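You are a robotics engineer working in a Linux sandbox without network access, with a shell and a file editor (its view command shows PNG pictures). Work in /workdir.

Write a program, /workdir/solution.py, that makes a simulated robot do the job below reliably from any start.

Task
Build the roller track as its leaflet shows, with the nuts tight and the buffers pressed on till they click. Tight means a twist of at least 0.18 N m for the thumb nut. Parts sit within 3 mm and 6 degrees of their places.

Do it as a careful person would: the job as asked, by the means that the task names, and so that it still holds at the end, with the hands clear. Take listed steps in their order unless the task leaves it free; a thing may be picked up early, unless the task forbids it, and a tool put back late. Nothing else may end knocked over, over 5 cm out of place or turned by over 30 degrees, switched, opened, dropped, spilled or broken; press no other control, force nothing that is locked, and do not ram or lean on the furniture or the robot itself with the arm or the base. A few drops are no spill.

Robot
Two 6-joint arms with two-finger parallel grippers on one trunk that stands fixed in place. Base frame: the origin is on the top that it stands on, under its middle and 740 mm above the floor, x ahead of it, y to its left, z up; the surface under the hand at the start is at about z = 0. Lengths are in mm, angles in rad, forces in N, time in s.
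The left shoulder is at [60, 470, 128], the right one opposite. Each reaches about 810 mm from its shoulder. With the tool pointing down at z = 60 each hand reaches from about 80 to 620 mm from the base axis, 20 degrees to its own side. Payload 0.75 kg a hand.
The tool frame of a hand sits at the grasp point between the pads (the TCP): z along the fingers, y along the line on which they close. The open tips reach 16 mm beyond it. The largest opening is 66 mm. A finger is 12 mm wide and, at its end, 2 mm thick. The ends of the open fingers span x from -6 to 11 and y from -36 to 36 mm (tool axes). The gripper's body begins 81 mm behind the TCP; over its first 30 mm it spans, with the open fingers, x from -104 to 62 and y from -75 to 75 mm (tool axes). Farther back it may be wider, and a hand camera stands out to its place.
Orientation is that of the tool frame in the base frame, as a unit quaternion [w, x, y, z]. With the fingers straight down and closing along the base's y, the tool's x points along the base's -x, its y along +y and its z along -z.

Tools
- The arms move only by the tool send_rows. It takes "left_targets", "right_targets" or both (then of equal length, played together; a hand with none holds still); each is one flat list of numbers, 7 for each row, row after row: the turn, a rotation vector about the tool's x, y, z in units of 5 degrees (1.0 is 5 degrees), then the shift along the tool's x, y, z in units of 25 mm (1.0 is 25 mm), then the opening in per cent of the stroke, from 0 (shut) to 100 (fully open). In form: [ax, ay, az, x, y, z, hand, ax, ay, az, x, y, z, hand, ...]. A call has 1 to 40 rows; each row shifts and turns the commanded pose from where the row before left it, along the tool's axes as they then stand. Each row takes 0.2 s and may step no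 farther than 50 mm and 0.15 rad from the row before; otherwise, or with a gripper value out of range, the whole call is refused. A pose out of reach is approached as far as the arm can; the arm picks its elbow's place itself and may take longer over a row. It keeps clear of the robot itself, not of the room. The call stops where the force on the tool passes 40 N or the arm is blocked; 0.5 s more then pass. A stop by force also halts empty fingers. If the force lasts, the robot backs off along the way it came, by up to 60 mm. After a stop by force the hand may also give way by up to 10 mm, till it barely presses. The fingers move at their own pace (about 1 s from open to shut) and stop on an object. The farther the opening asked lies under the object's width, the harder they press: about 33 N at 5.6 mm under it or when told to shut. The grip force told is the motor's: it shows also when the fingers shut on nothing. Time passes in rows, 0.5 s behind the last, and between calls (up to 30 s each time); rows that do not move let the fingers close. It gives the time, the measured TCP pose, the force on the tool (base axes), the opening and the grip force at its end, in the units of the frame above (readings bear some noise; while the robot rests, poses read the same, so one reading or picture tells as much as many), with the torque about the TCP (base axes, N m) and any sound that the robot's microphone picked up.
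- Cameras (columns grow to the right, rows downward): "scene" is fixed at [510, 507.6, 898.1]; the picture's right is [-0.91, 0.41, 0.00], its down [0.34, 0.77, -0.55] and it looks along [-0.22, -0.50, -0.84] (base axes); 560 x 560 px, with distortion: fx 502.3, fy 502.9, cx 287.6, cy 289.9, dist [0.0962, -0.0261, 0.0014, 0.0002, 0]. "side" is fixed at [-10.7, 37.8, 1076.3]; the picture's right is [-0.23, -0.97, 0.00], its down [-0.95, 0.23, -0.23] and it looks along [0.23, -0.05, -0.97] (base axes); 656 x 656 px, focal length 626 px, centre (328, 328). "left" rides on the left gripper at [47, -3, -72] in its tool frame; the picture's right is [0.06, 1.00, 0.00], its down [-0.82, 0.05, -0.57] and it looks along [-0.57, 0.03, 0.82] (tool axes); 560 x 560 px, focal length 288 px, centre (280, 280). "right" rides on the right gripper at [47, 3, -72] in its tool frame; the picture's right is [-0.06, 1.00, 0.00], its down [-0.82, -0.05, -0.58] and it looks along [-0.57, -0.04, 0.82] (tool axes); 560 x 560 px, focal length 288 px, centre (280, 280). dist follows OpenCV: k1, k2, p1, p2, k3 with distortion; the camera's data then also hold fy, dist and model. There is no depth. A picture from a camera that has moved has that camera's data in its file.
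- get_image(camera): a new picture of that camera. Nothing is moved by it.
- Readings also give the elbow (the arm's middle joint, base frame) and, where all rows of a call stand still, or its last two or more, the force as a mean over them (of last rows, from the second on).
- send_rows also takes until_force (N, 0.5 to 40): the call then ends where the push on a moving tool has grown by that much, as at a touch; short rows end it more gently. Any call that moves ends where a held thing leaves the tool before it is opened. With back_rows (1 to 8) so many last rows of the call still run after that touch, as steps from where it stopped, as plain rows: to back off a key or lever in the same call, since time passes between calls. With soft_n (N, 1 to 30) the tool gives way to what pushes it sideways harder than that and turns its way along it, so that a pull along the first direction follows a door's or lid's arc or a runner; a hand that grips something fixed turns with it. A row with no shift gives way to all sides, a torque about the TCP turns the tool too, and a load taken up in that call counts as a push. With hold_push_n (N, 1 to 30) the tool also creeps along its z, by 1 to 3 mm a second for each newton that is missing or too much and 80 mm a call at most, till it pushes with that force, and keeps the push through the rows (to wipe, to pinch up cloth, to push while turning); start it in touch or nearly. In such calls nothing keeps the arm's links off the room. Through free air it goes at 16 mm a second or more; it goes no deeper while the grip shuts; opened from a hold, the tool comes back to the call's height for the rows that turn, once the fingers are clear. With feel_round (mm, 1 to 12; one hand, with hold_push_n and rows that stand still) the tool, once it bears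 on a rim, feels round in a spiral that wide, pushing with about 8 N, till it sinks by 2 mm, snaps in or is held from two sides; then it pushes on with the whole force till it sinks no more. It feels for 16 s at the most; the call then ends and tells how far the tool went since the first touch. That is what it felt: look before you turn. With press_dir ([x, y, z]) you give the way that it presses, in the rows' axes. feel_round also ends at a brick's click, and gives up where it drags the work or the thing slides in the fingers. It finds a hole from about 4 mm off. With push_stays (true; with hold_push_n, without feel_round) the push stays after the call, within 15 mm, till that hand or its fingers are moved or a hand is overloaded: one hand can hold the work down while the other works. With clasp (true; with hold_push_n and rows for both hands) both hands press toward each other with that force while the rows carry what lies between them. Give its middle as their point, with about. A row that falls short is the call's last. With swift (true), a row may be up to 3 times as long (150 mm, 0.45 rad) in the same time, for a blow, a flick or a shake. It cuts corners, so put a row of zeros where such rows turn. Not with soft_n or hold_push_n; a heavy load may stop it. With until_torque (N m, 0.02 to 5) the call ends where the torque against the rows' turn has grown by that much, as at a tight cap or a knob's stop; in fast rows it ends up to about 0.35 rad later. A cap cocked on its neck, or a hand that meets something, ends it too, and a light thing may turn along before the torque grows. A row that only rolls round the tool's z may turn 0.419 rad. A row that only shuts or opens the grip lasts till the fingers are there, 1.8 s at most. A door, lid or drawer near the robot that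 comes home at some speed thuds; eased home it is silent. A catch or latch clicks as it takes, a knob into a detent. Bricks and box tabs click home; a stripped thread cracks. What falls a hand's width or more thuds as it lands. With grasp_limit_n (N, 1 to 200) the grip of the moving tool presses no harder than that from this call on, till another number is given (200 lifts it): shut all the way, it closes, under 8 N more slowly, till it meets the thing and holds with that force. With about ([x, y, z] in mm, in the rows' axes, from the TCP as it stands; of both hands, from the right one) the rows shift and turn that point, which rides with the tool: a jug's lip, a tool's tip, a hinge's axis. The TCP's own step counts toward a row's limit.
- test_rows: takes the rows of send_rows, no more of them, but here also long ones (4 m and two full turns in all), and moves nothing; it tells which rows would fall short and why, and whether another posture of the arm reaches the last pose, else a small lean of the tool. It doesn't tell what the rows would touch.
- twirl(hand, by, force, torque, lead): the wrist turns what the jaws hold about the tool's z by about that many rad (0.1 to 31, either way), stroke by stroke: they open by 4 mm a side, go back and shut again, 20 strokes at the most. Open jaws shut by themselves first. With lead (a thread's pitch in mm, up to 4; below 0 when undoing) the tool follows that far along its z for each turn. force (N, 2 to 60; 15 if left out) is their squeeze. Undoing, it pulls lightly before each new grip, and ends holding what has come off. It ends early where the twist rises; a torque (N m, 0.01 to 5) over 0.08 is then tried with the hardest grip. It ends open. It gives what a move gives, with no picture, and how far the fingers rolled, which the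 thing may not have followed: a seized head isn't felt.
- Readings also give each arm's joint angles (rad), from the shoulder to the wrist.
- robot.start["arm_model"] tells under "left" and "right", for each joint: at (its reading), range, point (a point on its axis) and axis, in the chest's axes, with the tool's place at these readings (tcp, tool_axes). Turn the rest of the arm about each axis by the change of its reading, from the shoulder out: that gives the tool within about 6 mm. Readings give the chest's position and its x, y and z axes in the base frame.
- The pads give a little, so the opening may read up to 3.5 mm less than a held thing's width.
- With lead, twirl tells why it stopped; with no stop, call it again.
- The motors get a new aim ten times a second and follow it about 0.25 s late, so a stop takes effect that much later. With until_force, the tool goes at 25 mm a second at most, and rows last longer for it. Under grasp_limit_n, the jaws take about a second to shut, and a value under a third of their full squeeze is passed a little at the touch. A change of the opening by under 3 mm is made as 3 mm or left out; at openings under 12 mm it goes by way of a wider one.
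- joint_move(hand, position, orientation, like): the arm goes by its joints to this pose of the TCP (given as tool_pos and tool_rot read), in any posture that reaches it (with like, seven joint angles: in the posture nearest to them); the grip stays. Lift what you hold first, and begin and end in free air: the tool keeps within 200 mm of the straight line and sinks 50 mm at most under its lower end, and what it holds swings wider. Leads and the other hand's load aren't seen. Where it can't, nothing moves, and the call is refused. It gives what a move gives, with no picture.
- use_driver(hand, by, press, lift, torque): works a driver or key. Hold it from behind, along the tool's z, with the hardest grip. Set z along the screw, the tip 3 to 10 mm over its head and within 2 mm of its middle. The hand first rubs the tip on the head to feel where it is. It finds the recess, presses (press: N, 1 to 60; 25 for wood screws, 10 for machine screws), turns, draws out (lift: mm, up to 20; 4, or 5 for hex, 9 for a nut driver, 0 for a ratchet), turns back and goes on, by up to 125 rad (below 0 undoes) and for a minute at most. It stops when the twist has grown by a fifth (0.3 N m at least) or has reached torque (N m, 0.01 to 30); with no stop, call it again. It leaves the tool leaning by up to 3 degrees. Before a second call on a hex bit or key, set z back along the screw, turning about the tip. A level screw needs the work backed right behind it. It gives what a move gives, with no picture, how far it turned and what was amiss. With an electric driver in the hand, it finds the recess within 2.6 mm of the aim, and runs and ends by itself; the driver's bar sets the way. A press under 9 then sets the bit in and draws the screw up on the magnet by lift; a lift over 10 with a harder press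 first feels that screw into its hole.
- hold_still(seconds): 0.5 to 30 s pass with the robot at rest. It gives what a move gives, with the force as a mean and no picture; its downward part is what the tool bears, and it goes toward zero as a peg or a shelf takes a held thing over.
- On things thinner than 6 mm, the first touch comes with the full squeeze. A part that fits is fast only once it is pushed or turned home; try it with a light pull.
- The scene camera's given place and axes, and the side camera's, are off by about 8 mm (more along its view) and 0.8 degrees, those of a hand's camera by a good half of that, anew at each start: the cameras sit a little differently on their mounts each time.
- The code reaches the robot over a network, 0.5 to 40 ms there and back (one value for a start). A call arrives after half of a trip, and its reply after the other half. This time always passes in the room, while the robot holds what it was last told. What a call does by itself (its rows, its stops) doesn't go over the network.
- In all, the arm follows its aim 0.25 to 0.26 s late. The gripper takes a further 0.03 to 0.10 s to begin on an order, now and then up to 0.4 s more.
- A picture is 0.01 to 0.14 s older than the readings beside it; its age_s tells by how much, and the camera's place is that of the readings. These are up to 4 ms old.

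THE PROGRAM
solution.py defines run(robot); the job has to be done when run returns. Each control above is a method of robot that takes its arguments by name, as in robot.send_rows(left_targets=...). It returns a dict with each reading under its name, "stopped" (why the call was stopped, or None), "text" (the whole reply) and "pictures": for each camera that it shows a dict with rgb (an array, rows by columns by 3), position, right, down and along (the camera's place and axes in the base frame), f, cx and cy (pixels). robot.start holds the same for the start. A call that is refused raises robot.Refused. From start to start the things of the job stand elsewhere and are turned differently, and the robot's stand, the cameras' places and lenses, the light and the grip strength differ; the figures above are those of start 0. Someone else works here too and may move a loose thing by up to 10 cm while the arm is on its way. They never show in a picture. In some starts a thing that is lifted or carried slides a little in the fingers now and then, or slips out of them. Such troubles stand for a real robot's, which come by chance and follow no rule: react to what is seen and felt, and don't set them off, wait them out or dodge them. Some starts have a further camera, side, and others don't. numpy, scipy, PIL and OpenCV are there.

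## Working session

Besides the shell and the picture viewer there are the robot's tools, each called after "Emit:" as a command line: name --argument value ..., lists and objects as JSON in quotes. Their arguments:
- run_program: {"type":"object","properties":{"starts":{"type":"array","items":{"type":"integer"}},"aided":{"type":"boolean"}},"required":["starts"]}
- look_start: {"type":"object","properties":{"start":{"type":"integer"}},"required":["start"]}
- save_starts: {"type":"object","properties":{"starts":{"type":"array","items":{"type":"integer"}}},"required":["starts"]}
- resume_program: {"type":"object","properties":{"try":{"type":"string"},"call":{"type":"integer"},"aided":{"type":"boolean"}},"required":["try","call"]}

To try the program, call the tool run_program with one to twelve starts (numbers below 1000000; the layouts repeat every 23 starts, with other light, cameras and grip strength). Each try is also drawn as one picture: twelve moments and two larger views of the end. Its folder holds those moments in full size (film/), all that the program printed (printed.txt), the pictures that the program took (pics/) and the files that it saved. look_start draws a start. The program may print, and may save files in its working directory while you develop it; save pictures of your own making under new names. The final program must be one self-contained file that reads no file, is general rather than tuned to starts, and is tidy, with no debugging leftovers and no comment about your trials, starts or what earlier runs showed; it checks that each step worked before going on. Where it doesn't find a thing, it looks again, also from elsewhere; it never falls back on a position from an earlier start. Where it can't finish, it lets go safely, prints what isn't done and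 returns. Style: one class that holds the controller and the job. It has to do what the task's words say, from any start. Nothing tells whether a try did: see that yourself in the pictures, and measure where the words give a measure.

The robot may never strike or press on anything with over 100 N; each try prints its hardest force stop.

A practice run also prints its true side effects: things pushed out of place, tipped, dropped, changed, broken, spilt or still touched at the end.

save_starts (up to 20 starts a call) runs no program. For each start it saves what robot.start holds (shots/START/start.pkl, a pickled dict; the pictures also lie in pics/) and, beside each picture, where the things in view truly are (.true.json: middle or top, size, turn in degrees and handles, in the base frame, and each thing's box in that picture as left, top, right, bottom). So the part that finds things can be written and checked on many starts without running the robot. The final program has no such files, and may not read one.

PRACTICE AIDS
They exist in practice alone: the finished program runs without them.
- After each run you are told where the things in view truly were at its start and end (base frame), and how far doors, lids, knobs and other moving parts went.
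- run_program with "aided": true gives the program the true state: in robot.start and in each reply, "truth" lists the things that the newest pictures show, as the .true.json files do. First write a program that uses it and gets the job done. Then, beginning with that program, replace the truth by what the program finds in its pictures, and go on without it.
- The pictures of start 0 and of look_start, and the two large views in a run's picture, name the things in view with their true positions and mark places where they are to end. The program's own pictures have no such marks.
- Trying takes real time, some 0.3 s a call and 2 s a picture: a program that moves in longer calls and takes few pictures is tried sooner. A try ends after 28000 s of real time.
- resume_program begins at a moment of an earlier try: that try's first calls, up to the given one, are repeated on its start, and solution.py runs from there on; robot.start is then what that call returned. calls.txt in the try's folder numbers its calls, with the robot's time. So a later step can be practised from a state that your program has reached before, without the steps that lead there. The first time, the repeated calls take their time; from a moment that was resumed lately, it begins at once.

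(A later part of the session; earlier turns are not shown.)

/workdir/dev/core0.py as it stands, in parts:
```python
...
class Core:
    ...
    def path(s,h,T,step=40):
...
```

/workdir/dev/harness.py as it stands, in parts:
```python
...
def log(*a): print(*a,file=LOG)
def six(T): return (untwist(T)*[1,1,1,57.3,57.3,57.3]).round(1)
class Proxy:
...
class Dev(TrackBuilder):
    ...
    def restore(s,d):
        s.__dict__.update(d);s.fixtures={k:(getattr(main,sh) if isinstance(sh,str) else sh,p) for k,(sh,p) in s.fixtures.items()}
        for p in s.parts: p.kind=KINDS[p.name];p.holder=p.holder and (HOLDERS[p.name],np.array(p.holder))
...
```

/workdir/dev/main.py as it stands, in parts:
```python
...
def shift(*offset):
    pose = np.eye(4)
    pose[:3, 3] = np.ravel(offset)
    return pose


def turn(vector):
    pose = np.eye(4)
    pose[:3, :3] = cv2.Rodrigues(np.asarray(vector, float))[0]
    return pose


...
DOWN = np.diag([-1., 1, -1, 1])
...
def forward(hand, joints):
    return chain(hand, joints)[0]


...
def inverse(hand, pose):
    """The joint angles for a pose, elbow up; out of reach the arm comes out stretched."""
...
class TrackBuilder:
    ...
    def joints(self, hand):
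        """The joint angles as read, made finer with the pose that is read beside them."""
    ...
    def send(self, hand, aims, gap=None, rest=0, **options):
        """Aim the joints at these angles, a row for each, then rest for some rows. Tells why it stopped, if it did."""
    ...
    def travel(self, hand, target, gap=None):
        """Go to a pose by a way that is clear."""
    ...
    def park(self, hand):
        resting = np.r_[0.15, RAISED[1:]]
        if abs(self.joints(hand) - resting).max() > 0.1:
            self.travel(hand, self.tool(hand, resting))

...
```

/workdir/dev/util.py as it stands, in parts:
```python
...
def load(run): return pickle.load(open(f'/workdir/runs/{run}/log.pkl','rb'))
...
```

```bash
cd /workdir/dev; cut -c1-200 ../runs/012_start7/log.txt | head -5; python t13.py
```

```text
[1.1  0.53 1.14 0.03 1.48 1.09] [[-48.4, -0.1], [-8.9, 0.1], [-77.4, -0.1], [-13.2, 0.0], [-43.9, -0.2], [-1.9, -0.0]]
[ 0.77 -0.12  2.02  0.04  1.22  0.76] [[-22.0, -0.0], [-9.6, 0.2], [-113.2, -0.5], [-17.6, -0.1], [-84.3, 0.2], [-1.9, 0.0]]
[1.2  0.16 1.67 0.03 1.32 1.19] [[-26.3, -0.1], [-14.7, 0.1], [-81.9, -0.3], [-7.4, 0.0], [-28.7, 0.0], [-0.9, 0.0]]
[0.71 0.46 1.26 0.04 1.44 0.7 ] [[-27.4, 0.1], [-12.9, 0.1], [-85.0, -0.0], [-10.0, -0.0], [-75.9, -0.2], [-1.5, 0.0]]
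(66, 100, 20) y0l0z13:137 y0l0z30:131 y0l30z13:110 y0l30z30:119 y90l0z13:170 y90l0z30:167 y90l30z13:146 y90l30z30:149
(66, 48, 20) y0l0z13:137 y0l0z30:131 y0l30z13:110 y0l30z30:119 y90l0z13:170 y90l0z30:167 y90l30z13:146 y90l30z30:149
(66, 0, 20) y0l0z13:137 y0l0z30:131 y0l30z13:110 y0l30z30:119 y90l0z13:170 y90l0z30:167 y90l30z13:146 y90l30z30:149
(32, 48, -45) y0l0z13:164 y0l0z30:140 y0l30z13:116 y0l30z30:122 y90l0z13:185 y90l0z30:155 y90l30z13:131 y90l30z30:134
(32, 48, -5) y0l0z13:158 y0l0z30:134 y0l30z13:113 y0l30z30:119 y90l0z13:161 y90l0z30:149 y90l30z13:128 y90l30z30:128
(32, 100, 20) y0l0z13:137 y0l0z30:137 y0l30z13:113 y0l30z30:119 y90l0z13:152 y90l0z30:152 y90l30z13:128 y90l30z30:131
(32, 48, 20) y0l0z13:137 y0l0z30:137 y0l30z13:113 y0l30z30:119 y90l0z13:152 y90l0z30:152 y90l30z13:128 y90l30z30:131
(32, 0, 20) y0l0z13:137 y0l0z30:137 y0l30z13:113 y0l30z30:119 y90l0z13:152 y90l0z30:152 y90l30z13:128 y90l30z30:131
(32, 48, 45) y0l0z13:137 y0l0z30:137 y0l30z13:113 y0l30z30:122 y90l0z13:155 y90l0z30:152 y90l30z13:131 y90l30z30:134
(32, 48, 75) y0l0z13:152 y0l0z30:128 y0l30z13:107 y0l30z30:113 y90l0z13:173 y90l0z30:146 y90l30z13:122 y90l30z30:122
```

View /tmp/a.png

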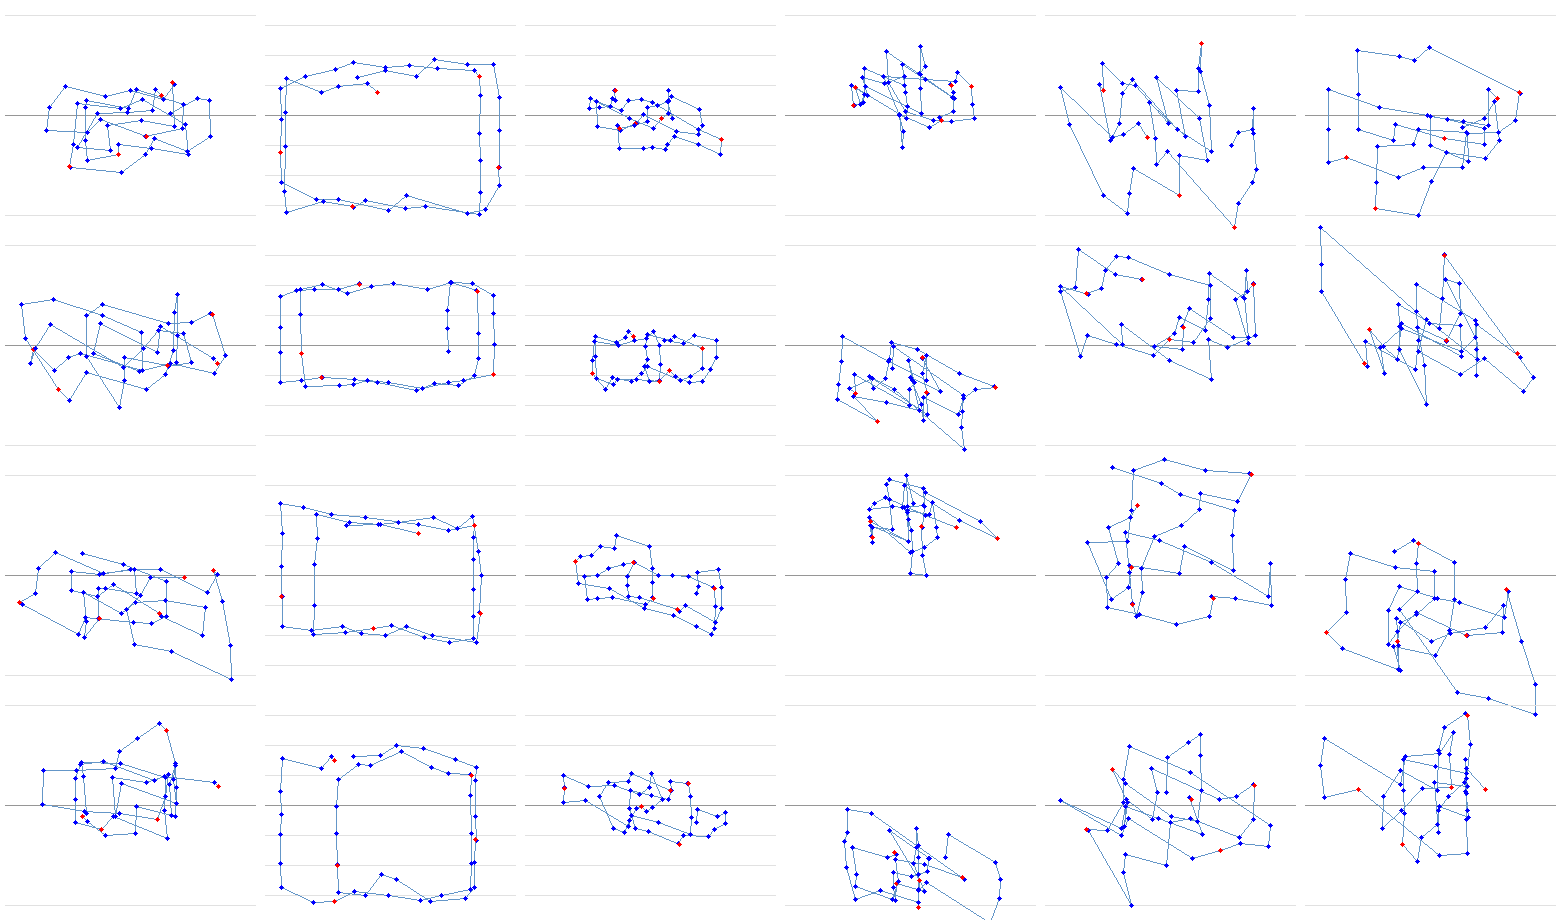

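```bash
cd /workdir/dev; cat > t15.py <<'E'
from harness import *
D=pickle.load(open('/workdir/runs/012_start7/lag.pkl','rb'))
A=np.array([d[0] for d in D]);Q=np.array([d[1] for d in D]);L=(A-Q)*1e3;dQ=np.diff(Q,axis=0)*1e3;dA=np.diff(A,axis=0)*1e3
for k in range(52,80): print(k,'dA',' '.join(f'{x:5.1f}' for x in dA[k-1]),' dQ',' '.join(f'{x:5.1f}' for x in dQ[k-1]),' L',' '.join(f'{x:5.1f}' for x in L[k]),D[k][2])
z=[k for k in range(1,200) if k%10==9];print('still rows rms dQ',np.sqrt((dQ[np.array(z)-1]**2).mean(0)))
print(np.corrcoef(np.diff(L,axis=0)[[k for k in range(199) if k%50!=49]].T))
E
python t15.py
```

```text
52 dA   4.1   6.0   6.5   2.1   2.3   2.7  dQ   0.0   0.0   3.9   7.1   1.6  -0.1  L   5.1  11.5   3.1  -5.1   5.3   2.4 [-0.1, -0.2, 0.4]
53 dA  -2.2  10.8   5.5  -1.7   2.0  -3.3  dQ  -0.3   1.4   7.1  -0.1  -0.1  -6.9  L   3.2  20.9   1.6  -6.6   7.5   6.0 [0.0, -1.1, 0.2]
54 dA  -3.9   8.7  -5.6  -1.8  -3.1  -2.7  dQ  -0.1   9.2   0.2  -0.1  -0.2  -0.1  L  -0.5  20.4  -4.2  -8.3   4.6   3.3 [-0.8, 0.3, 1.5]
55 dA  -3.3   4.9  -6.0  -1.9  -3.3  -2.7  dQ  -0.8   8.8  -2.0   0.3   0.5   0.3  L  -3.0  16.6  -8.2 -10.4   0.8   0.4 [-2.6, 1.9, -0.8]
56 dA  -3.3  -6.1  -6.8  -1.0  -2.1  -3.2  dQ  -1.8  -0.1  -2.8  -7.0  -2.0  -0.3  L  -4.4  10.6 -12.2  -4.4   0.7  -2.5 [-1.9, 0.8, 0.2]
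57 dA  -4.3  -9.8  -4.6  -1.1  -2.8  -3.0  dQ  -6.0   0.7  -4.2  -2.2  -5.7  -5.8  L  -2.8   0.2 -12.6  -3.3   3.6   0.4 [-0.4, -0.7, -0.8]
58 dA  -4.5 -10.7  -2.7  -3.2  -2.6  -2.2  dQ  -1.8  -0.6  -4.9  -2.3  -0.9   0.3  L  -5.5  -9.9 -10.4  -4.3   1.9  -2.2 [-0.6, -0.8, -2.1]
59 dA   0.0   0.0   0.0   0.0   0.0   0.0  dQ  -1.1   0.1  -1.9   0.6   0.1  -0.3  L  -4.4 -10.0  -8.5  -4.9   1.7  -1.8 [-0.2, 0.2, -2.2]
60 dA   1.8 -14.4  -6.4   1.8  -2.3   2.1  dQ  -3.3 -12.6  -3.2  -0.1  -0.1  -5.0  L   0.7 -11.8 -11.8  -3.0  -0.5   5.3 [1.1, -0.2, -2.1]
61 dA   3.1  -7.3  -3.9   2.5  -3.3   2.6  dQ  -0.3  -6.4  -3.5   5.6  -3.6  -0.0  L   4.1 -12.6 -12.2  -6.0  -0.2   8.0 [0.3, -0.3, -0.5]
62 dA   3.7 -12.7   3.4   1.6   3.8   3.6  dQ   3.2 -10.8  -1.8  -0.0   2.5  -0.1  L   4.6 -14.5  -7.0  -4.4   1.2  11.8 [0.7, -0.2, -1.1]
63 dA   3.2 -12.1   3.4   1.1   2.2   3.1  dQ   4.8 -14.1   1.1   0.5   0.7  12.7  L   2.9 -12.6  -4.8  -3.8   2.7   2.2 [1.6, -1.1, -0.1]
64 dA   2.3  -7.7   3.5   1.6   2.1   3.3  dQ   4.0  -8.6  -0.8  -0.7   3.4   3.6  L   1.3 -11.7  -0.4  -1.5   1.4   1.9 [2.1, -1.2, -1.4]
65 dA  -3.7  -7.7   4.7  -1.7   3.5  -3.1  dQ   0.1  -6.2   0.9   0.4   0.4   0.0  L  -2.6 -13.2   3.4  -3.6   4.5  -1.2 [2.7, -2.8, -0.3]
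66 dA  -4.4  -6.0   5.5  -2.3   2.7  -3.5  dQ  -6.2  -5.7   7.6   0.7   0.1  -6.9  L  -0.8 -13.5   1.3  -6.5   7.1   2.1 [3.0, -3.0, 0.6]
67 dA  -1.7 -14.7   3.0  -2.6   2.0  -4.0  dQ  -1.2 -14.3   1.5  -3.3   4.4  -0.5  L  -1.3 -13.9   2.9  -5.8   4.7  -1.4 [4.3, -2.0, -0.4]
68 dA  -2.7   9.4   5.1  -2.7   2.7  -0.3  dQ  -1.4  -1.7   9.2  -3.3   1.3  -1.6  L  -2.5  -2.8  -1.3  -5.2   6.1  -0.1 [1.6, -2.0, 0.2]
69 dA   0.0   0.0   0.0   0.0   0.0   0.0  dQ  -2.1   0.0   0.0   2.4   0.0  -1.7  L  -0.4  -2.8  -1.3  -7.6   6.1   1.6 [2.0, -2.3, 0.3]
70 dA  -1.7  12.7  -6.6  -1.8  -4.9  -2.7  dQ  -0.3  -0.4  -0.1  -4.0   0.2   1.7  L  -1.8  10.3  -7.8  -5.4   1.0  -2.9 [-0.4, 1.2, -2.0]
71 dA   2.0   8.6  -6.6   1.4  -4.8   2.2  dQ   0.5   0.3  -3.8   0.0  -3.5  -0.4  L  -0.4  18.5 -10.6  -4.0  -0.2  -0.3 [-0.5, 1.2, -0.1]
72 dA   3.9  10.5  -4.8   2.6  -1.7   4.2  dQ   1.5   8.8  -3.5   0.3  -2.4   2.3  L   2.0  20.2 -11.9  -1.6   0.5   1.6 [-1.5, 2.5, -1.2]
73 dA   2.9   7.5  -6.1   2.6  -3.7   4.8  dQ   7.3  10.6 -10.7   0.1   0.3   7.1  L  -2.3  17.1  -7.3   0.9  -3.5  -0.6 [-1.5, 2.3, -0.9]
74 dA   4.0  12.5  -4.2   2.1  -3.5   3.0  dQ   2.0  10.0  -2.1   4.6  -5.4   1.6  L  -0.4  19.6  -9.4  -1.7  -1.5   0.8 [-1.6, 2.4, 0.3]
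75 dA   3.3  10.2  -6.3   1.9  -2.7   2.3  dQ   1.5   9.3  -3.3   3.8  -6.2  -3.5  L   1.4  20.4 -12.3  -3.6   2.0   6.5 [-2.5, 2.9, 0.0]
76 dA   2.2  12.2  -4.9   2.5  -1.8   1.3  dQ   2.5  14.0  -6.5  -0.0   0.1   1.6  L   1.2  18.6 -10.7  -1.1   0.1   6.2 [-2.1, 2.1, -0.3]
77 dA  -2.1  12.1  -6.6  -2.2  -2.3  -2.9  dQ   0.8   9.9  -2.4  -0.4  -8.1   0.2  L  -1.7  20.7 -15.0  -2.9   5.8   3.1 [-2.4, 2.9, -0.6]
78 dA  -2.7   8.1   1.2  -1.5   2.8  -4.4  dQ  -2.3  10.7  -4.4   0.5   3.6  -1.6  L  -2.1  18.2  -9.4  -4.8   5.0   0.4 [-2.8, 3.0, -2.4]
79 dA   0.0   0.0   0.0   0.0   0.0   0.0  dQ  -0.1   0.2  -0.0  -0.1  -0.2  -0.0  L  -2.0  17.9  -9.3  -4.8   5.2   0.4 [-2.6, 2.2, -1.2]
still rows rms dQ [0.6  0.87 0.72 0.75 0.48 0.82]
[[ 1.   -0.01  0.05 -0.02  0.1   0.74]
 [-0.01  1.   -0.23 -0.01  0.14  0.07]
 [ 0.05 -0.23  1.    0.13 -0.    0.01]
 [-0.02 -0.01  0.13  1.   -0.11  0.05]
 [ 0.1   0.14 -0.   -0.11  1.    0.11]
 [ 0.74  0.07  0.01  0.05  0.11  1.  ]]
```

```bash
cd /workdir/dev; cat > ../solution.py <<'E'
import sys; sys.path.insert(0,'/workdir/dev')
from harness import *
def run(robot):
    b=Dev(Proxy(robot));b.restore(pickle.load(open('/workdir/runs/010_start7/ck/86.pkl','rb')))
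    b.park('right');h='left';T=shift(280,100,130)@DOWN
    b.travel(h,T);D={}
    def step(six,rows=1,rest=0,**o):
        P=forward(h,b.arms[h].aim);b.send(h,[inverse(h,shift(np.array(six[:3])*(k+1)/rows)@P@turn(np.array(six[3:])*(k+1)/rows)) for k in range(rows)],rest=rest,**o)
        return b.arms[h].aim,b.joints(h)
    u=np.array([.86,.51,0,0,0,0]);s=1
    for name,d,kw in(('.02',.02,{}),('.1',.1,{}),('.3',.3,{}),('1',1,{}),('3',3,{}),('3x6',3,dict(rows=6)),('3rest',3,dict(rest=2)),('3until',3,dict(until_force=30)),('3about',3,dict(about=[0,0,1]))):
        if d>=3: s=-s
        step(u*s*4);D[name]=[step(u*s*d,**kw) for _ in range(16)]
    D['rot']=[step([0,0,0,0,.002,0]) for _ in range(16)]
    pickle.dump(D,open('lag.pkl','wb'))
    for k,v in D.items():
        A,Q=np.array(v).transpose(1,0,2);log(k,'rms dL',np.diff(A-Q,axis=0).std(0)*1e3,'L mean',(A-Q).mean(0)*1e3,'sd',(A-Q).std(0)*1e3)
E
```

```text
(no output)
```

Emit:
resume_program --try "010_start7" --call 86

```text
start 7: the program ran to its end; ended at 275 s after 171 calls; force stops 0; side effects: none; picture: runs/013_start7/film.png
truly, at the start (base frame, mm): track frame middle [293.0, -76.0, 38.0], turned -88.0 degrees; steel roller middle [176.0, 272.0, 22.0], turned -8.0 degrees; steel roller middle [263.0, 260.0, 22.0], turned -8.0 degrees; brake roller middle [133.0, 278.0, 22.0], turned -8.0 degrees; steel roller middle [351.0, 247.0, 22.0], turned -8.0 degrees; steel roller middle [220.0, 266.0, 22.0], turned -8.0 degrees; brake roller middle [307.0, 253.0, 22.0], turned -8.0 degrees; guide rail middle [428.0, -42.0, 9.0], turned -92.0 degrees; guide rail middle [476.0, -38.0, 9.0], turned 91.0 degrees; stop plate middle [438.0, -334.0, 45.0], turned -94.0 degrees;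 route flag middle [430.0, -441.0, 66.0], turned -94.0 degrees; rubber buffer middle [100.0, -220.0, 11.0], turned -119.0 degrees; thumb nut middle [145.0, -73.0, 9.0], turned -151.0 degrees; thumb nut middle [300.0, -493.0, 9.0], turned 54.0 degrees; rubber buffer middle [242.0, -328.0, 11.0], turned 152.0 degrees; thumb nut middle [340.0, -343.0, 9.0], turned 0.0 degrees
truly, at the end (base frame, mm): track frame middle [293.0, -76.0, 38.0], turned -88.0 degrees; steel roller middle [176.0, 272.0, 22.0], turned -8.0 degrees; steel roller middle [263.0, 260.0, 22.0], turned -8.0 degrees; brake roller middle [133.0, 278.0, 22.0], turned -8.0 degrees; steel roller middle [351.0, 247.0, 22.0], turned -8.0 degrees; steel roller middle [220.0, 266.0, 22.0], turned -8.0 degrees; brake roller middle [307.0, 253.0, 22.0], turned -8.0 degrees; guide rail middle [428.0, -42.0, 9.0], turned -92.0 degrees; guide rail middle [476.0, -38.0, 9.0], turned 91.0 degrees; stop plate middle [438.0, -334.0, 45.0], turned -94.0 degrees; route flag middle [430.0, -441.0, 66.0], turned -94.0 degrees; rubber buffer middle [100.0, -220.0, 11.0], turned -119.0 degrees; thumb nut middle [145.0, -73.0, 9.0], turned -151.0 degrees; thumb nut middle [300.0, -493.0, 9.0], turned 54.0 degrees; rubber buffer middle [242.0, -328.0, 11.0], turned 152.0 degrees; thumb nut middle [340.0, -343.0, 9.0], turned 0.0 degrees
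```

```bash
cat /workdir/runs/013_start7/log.txt | cut -c1-200
```

```text
.02 rms dL [0.05 0.   0.   0.16 0.   0.02] L mean [ -7.15  18.97 -13.32   1.42  -1.56  -2.26] sd [0.31 0.01 0.01 0.31 0.01 0.25]
.1 rms dL [0.62 0.77 0.72 0.13 0.27 0.8 ] L mean [-4.77 15.36 -8.64  0.96 -0.77 -0.6 ] sd [0.8  2.   2.48 0.19 0.18 1.11]
.3 rms dL [1.24 0.57 1.02 0.22 0.4  1.25] L mean [-2.88 14.49 -5.6   0.86 -0.43  1.02] sd [1.18 0.57 2.37 0.22 0.52 1.28]
1 rms dL [1.37 0.74 0.45 0.23 0.16 1.61] L mean [-1.23 14.01 -6.01  0.5   0.73  3.13] sd [1.23 0.87 1.38 0.26 0.95 1.21]
3 rms dL [0.99 0.41 1.18 0.26 0.76 1.15] L mean [ 3.24  8.05 -1.39  1.01 -1.28  8.88] sd [0.85 1.72 2.41 0.59 1.39 0.8 ]
3x6 rms dL [1.41 0.42 1.18 0.35 0.78 1.34] L mean [ -1.67   9.05 -15.67   1.06   5.96   2.81] sd [1.33 2.46 8.33 0.67 4.25 1.3 ]
3rest rms dL [1.52 0.56 1.07 0.23 0.81 1.41] L mean [  4.54   8.13 -31.99   1.21  12.12  10.59] sd [1.08 1.71 2.55 0.57 1.42 1.11]
3until rms dL [1.01 0.38 1.3  0.33 0.8  1.41] L mean [ -2.4    9.06 -36.84   0.86  15.74   2.51] sd [1.54 2.25 1.5  0.57 0.93 1.46]
3about rms dL [1.03 0.38 1.37 0.27 0.93 0.94] L mean [  4.21   8.19 -33.18   1.23  12.5   10.41] sd [1.49 1.55 2.43 0.6  1.02 1.52]
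rot rms dL [1.27 0.17 1.03 3.4  1.57 2.81] L mean [ -2.08  12.54 -44.22   5.48  21.2   -4.33] sd [1.86 3.14 3.21 2.7  2.9  3.62]
```

```bash
cd /workdir/dev; cat > t15.py <<'E'
from harness import *
for run in('010_start7',):
  ns=sorted(int(f.split('/')[-1][:-4]) for f in glob.glob(f'/workdir/runs/{run}/v/*'))
  for n in ns[::4]:
    d=pickle.load(open(f'/workdir/runs/{run}/v/{n}.pkl','rb'));h=d['hand'];a=d['state']['arms'][h].aim;q=d['joints']
    print(n,h[0],((a-q)*1e3).round().astype(int),(forward(h,a)[:3,3]-forward(h,q)[:3,3]).round(),end=' | ' if n%2 else '\n')
D=pickle.load(open('/workdir/runs/013_start7/lag.pkl','rb'));print()
for k in('.1','1','3','3x6','3rest','rot'):
    A,Q=np.array(D[k]).transpose(1,0,2)
    for j in(0,2,3): print(k,j,((A-Q)[:,j]*1e3).round(1))
E
python t15.py
```

```text
3 r [  3 -14  -2  -3   7   3] [-3.  0.  6.] | 14 r [  0  12 -17  16  10   6] [-1.  2. -0.]
26 r [ -7 -25   6   6   6   2] [-2. -3.  8.]
38 r [-6 -1  1 15  1 -4] [-0. -0.  1.]
51 l [  2 -34  14   1  -8  -4] [-3.  1. 13.] | 63 l [-2 14 -9  0  7 -3] [ 1. -0. -4.] | 72 r [ -7   5 -22  14  16 -12] [0. 1. 4.]
80 r [ -5 -47  30   5  -5   0] [-6. -5. 14.]
89 l [ 4 22 -3 -5  1  1] [-0. -0. -7.] | 117 l [  1 -30  16   6 -16  -7] [-1. -2. 14.] | 133 l [ -1   4   4   9 -14  -5] [-0. -2. -3.] | 152 l [ 0 -3  3 -4 -2  9] [0. 1. 0.]
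169 l [-3 13  8  3 -7  1] [-0.  2. -9.] | 184 l [-1 14  0  1  1 -1] [ 0.  1. -6.]
205 l [ -7 -26  -5   3   1  -2] [ 4. -1. 13.] | 222 l [ -5  17 -10  -5   6  -3] [ 3.  1. -3.]
248 l [ -6 -33  -3   6   4  -7] [ 2.  1. 19.]
266 r [ -3   5   4  19   0 -24] [-2.  0. -3.]
281 l [-7 19  0  4  5 -6] [-0.  2. -4.] | 302 l [ -3 -29 -14   6  11  -4] [ 1. -1. 20.]
319 r [-4  8 -5  5 -1 -8] [ 2.  1. -1.] | 
.1 0 [-4.  -4.2 -4.5 -4.7 -4.7 -4.7 -5.1 -5.2 -5.5 -5.7 -5.9 -6.2 -4.6 -4.8 -3.2 -3.4]
.1 2 [-12.9 -12.9 -12.9 -12.  -10.2  -8.   -8.   -6.8  -6.8  -6.8  -6.8  -6.8  -6.9  -6.9  -6.7  -6.8]
.1 3 [0.8 0.8 0.8 0.8 0.8 0.8 0.6 1.1 1.1 1.1 1.1 1.1 1.2 1.2 1.1 1.1]
1 0 [-2.6 -2.8 -0.4 -0.6  1.8 -0.3 -2.5 -2.7 -1.5 -2.1 -0.7 -1.2 -1.7 -1.5 -1.3  0.4]
1 2 [-3.4 -4.  -4.4 -4.3 -5.1 -5.6 -6.1 -6.2 -6.8 -7.  -6.8 -7.4 -6.5 -6.9 -7.4 -8.3]
1 3 [ 0.8  0.8  0.7  0.9  0.6  0.7  0.6  0.5  0.3  0.6  0.2  0.2  0.4 -0.   0.2  0.4]
3 0 [3.6 4.1 2.  2.1 2.1 2.9 3.4 3.3 5.4 3.5 3.7 3.9 3.7 3.  3.  2.2]
3 2 [-5.8 -4.7 -3.7 -2.7 -1.8 -0.8 -0.3  0.6  0.7  1.2  1.1  1.4  1.6 -0.7 -3.6 -4.7]
3 3 [0.3 0.4 0.7 0.8 0.9 0.6 0.5 0.5 0.6 0.7 1.3 1.4 1.6 1.6 1.7 2.5]
3x6 0 [-2.2 -3.7 -0.8 -1.3 -2.4 -2.7 -4.4 -2.1  0.5 -0.2 -0.1 -0.1 -0.6 -2.  -2.6 -2.2]
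3x6 2 [ -5.1  -5.3  -6.   -7.7  -9.3 -10.8 -11.1 -11.8 -15.4 -16.5 -19.1 -23.6 -24.8 -26.  -28.8 -29.6]
3x6 3 [2.1 1.7 1.9 1.9 2.  1.1 1.  1.3 0.9 1.2 0.5 0.4 0.  0.3 0.5 0.3]
3rest 0 [3.4 6.5 3.9 3.4 2.8 5.9 5.6 5.5 4.8 4.9 3.4 3.7 3.3 5.4 4.6 5.4]
3rest 2 [-27.2 -28.1 -27.5 -29.3 -31.3 -31.2 -34.  -33.6 -32.7 -32.4 -33.7 -33.2 -33.4 -33.7 -35.2 -35.2]
3rest 3 [0.4 0.4 0.4 0.8 0.8 0.9 1.1 1.1 0.9 1.7 1.7 1.8 1.6 1.9 1.9 2. ]
rot 0 [ 1.3  0.7 -0.2 -1.1 -1.7 -1.6 -2.4 -3.2 -3.4 -4.3 -5.1 -4.1 -4.8 -0.6 -0.9 -1.8]
rot 2 [-38.2 -39.1 -40.1 -41.  -41.8 -43.3 -44.2 -45.1 -46.4 -46.7 -47.6 -47.8 -48.9 -46.9 -44.8 -45.6]
rot 3 [ 3.7  4.4  6.1  7.9  9.7  1.9  3.7  5.4  3.7  5.4  7.1  9.2 11.   2.1  2.4  4.1]
```

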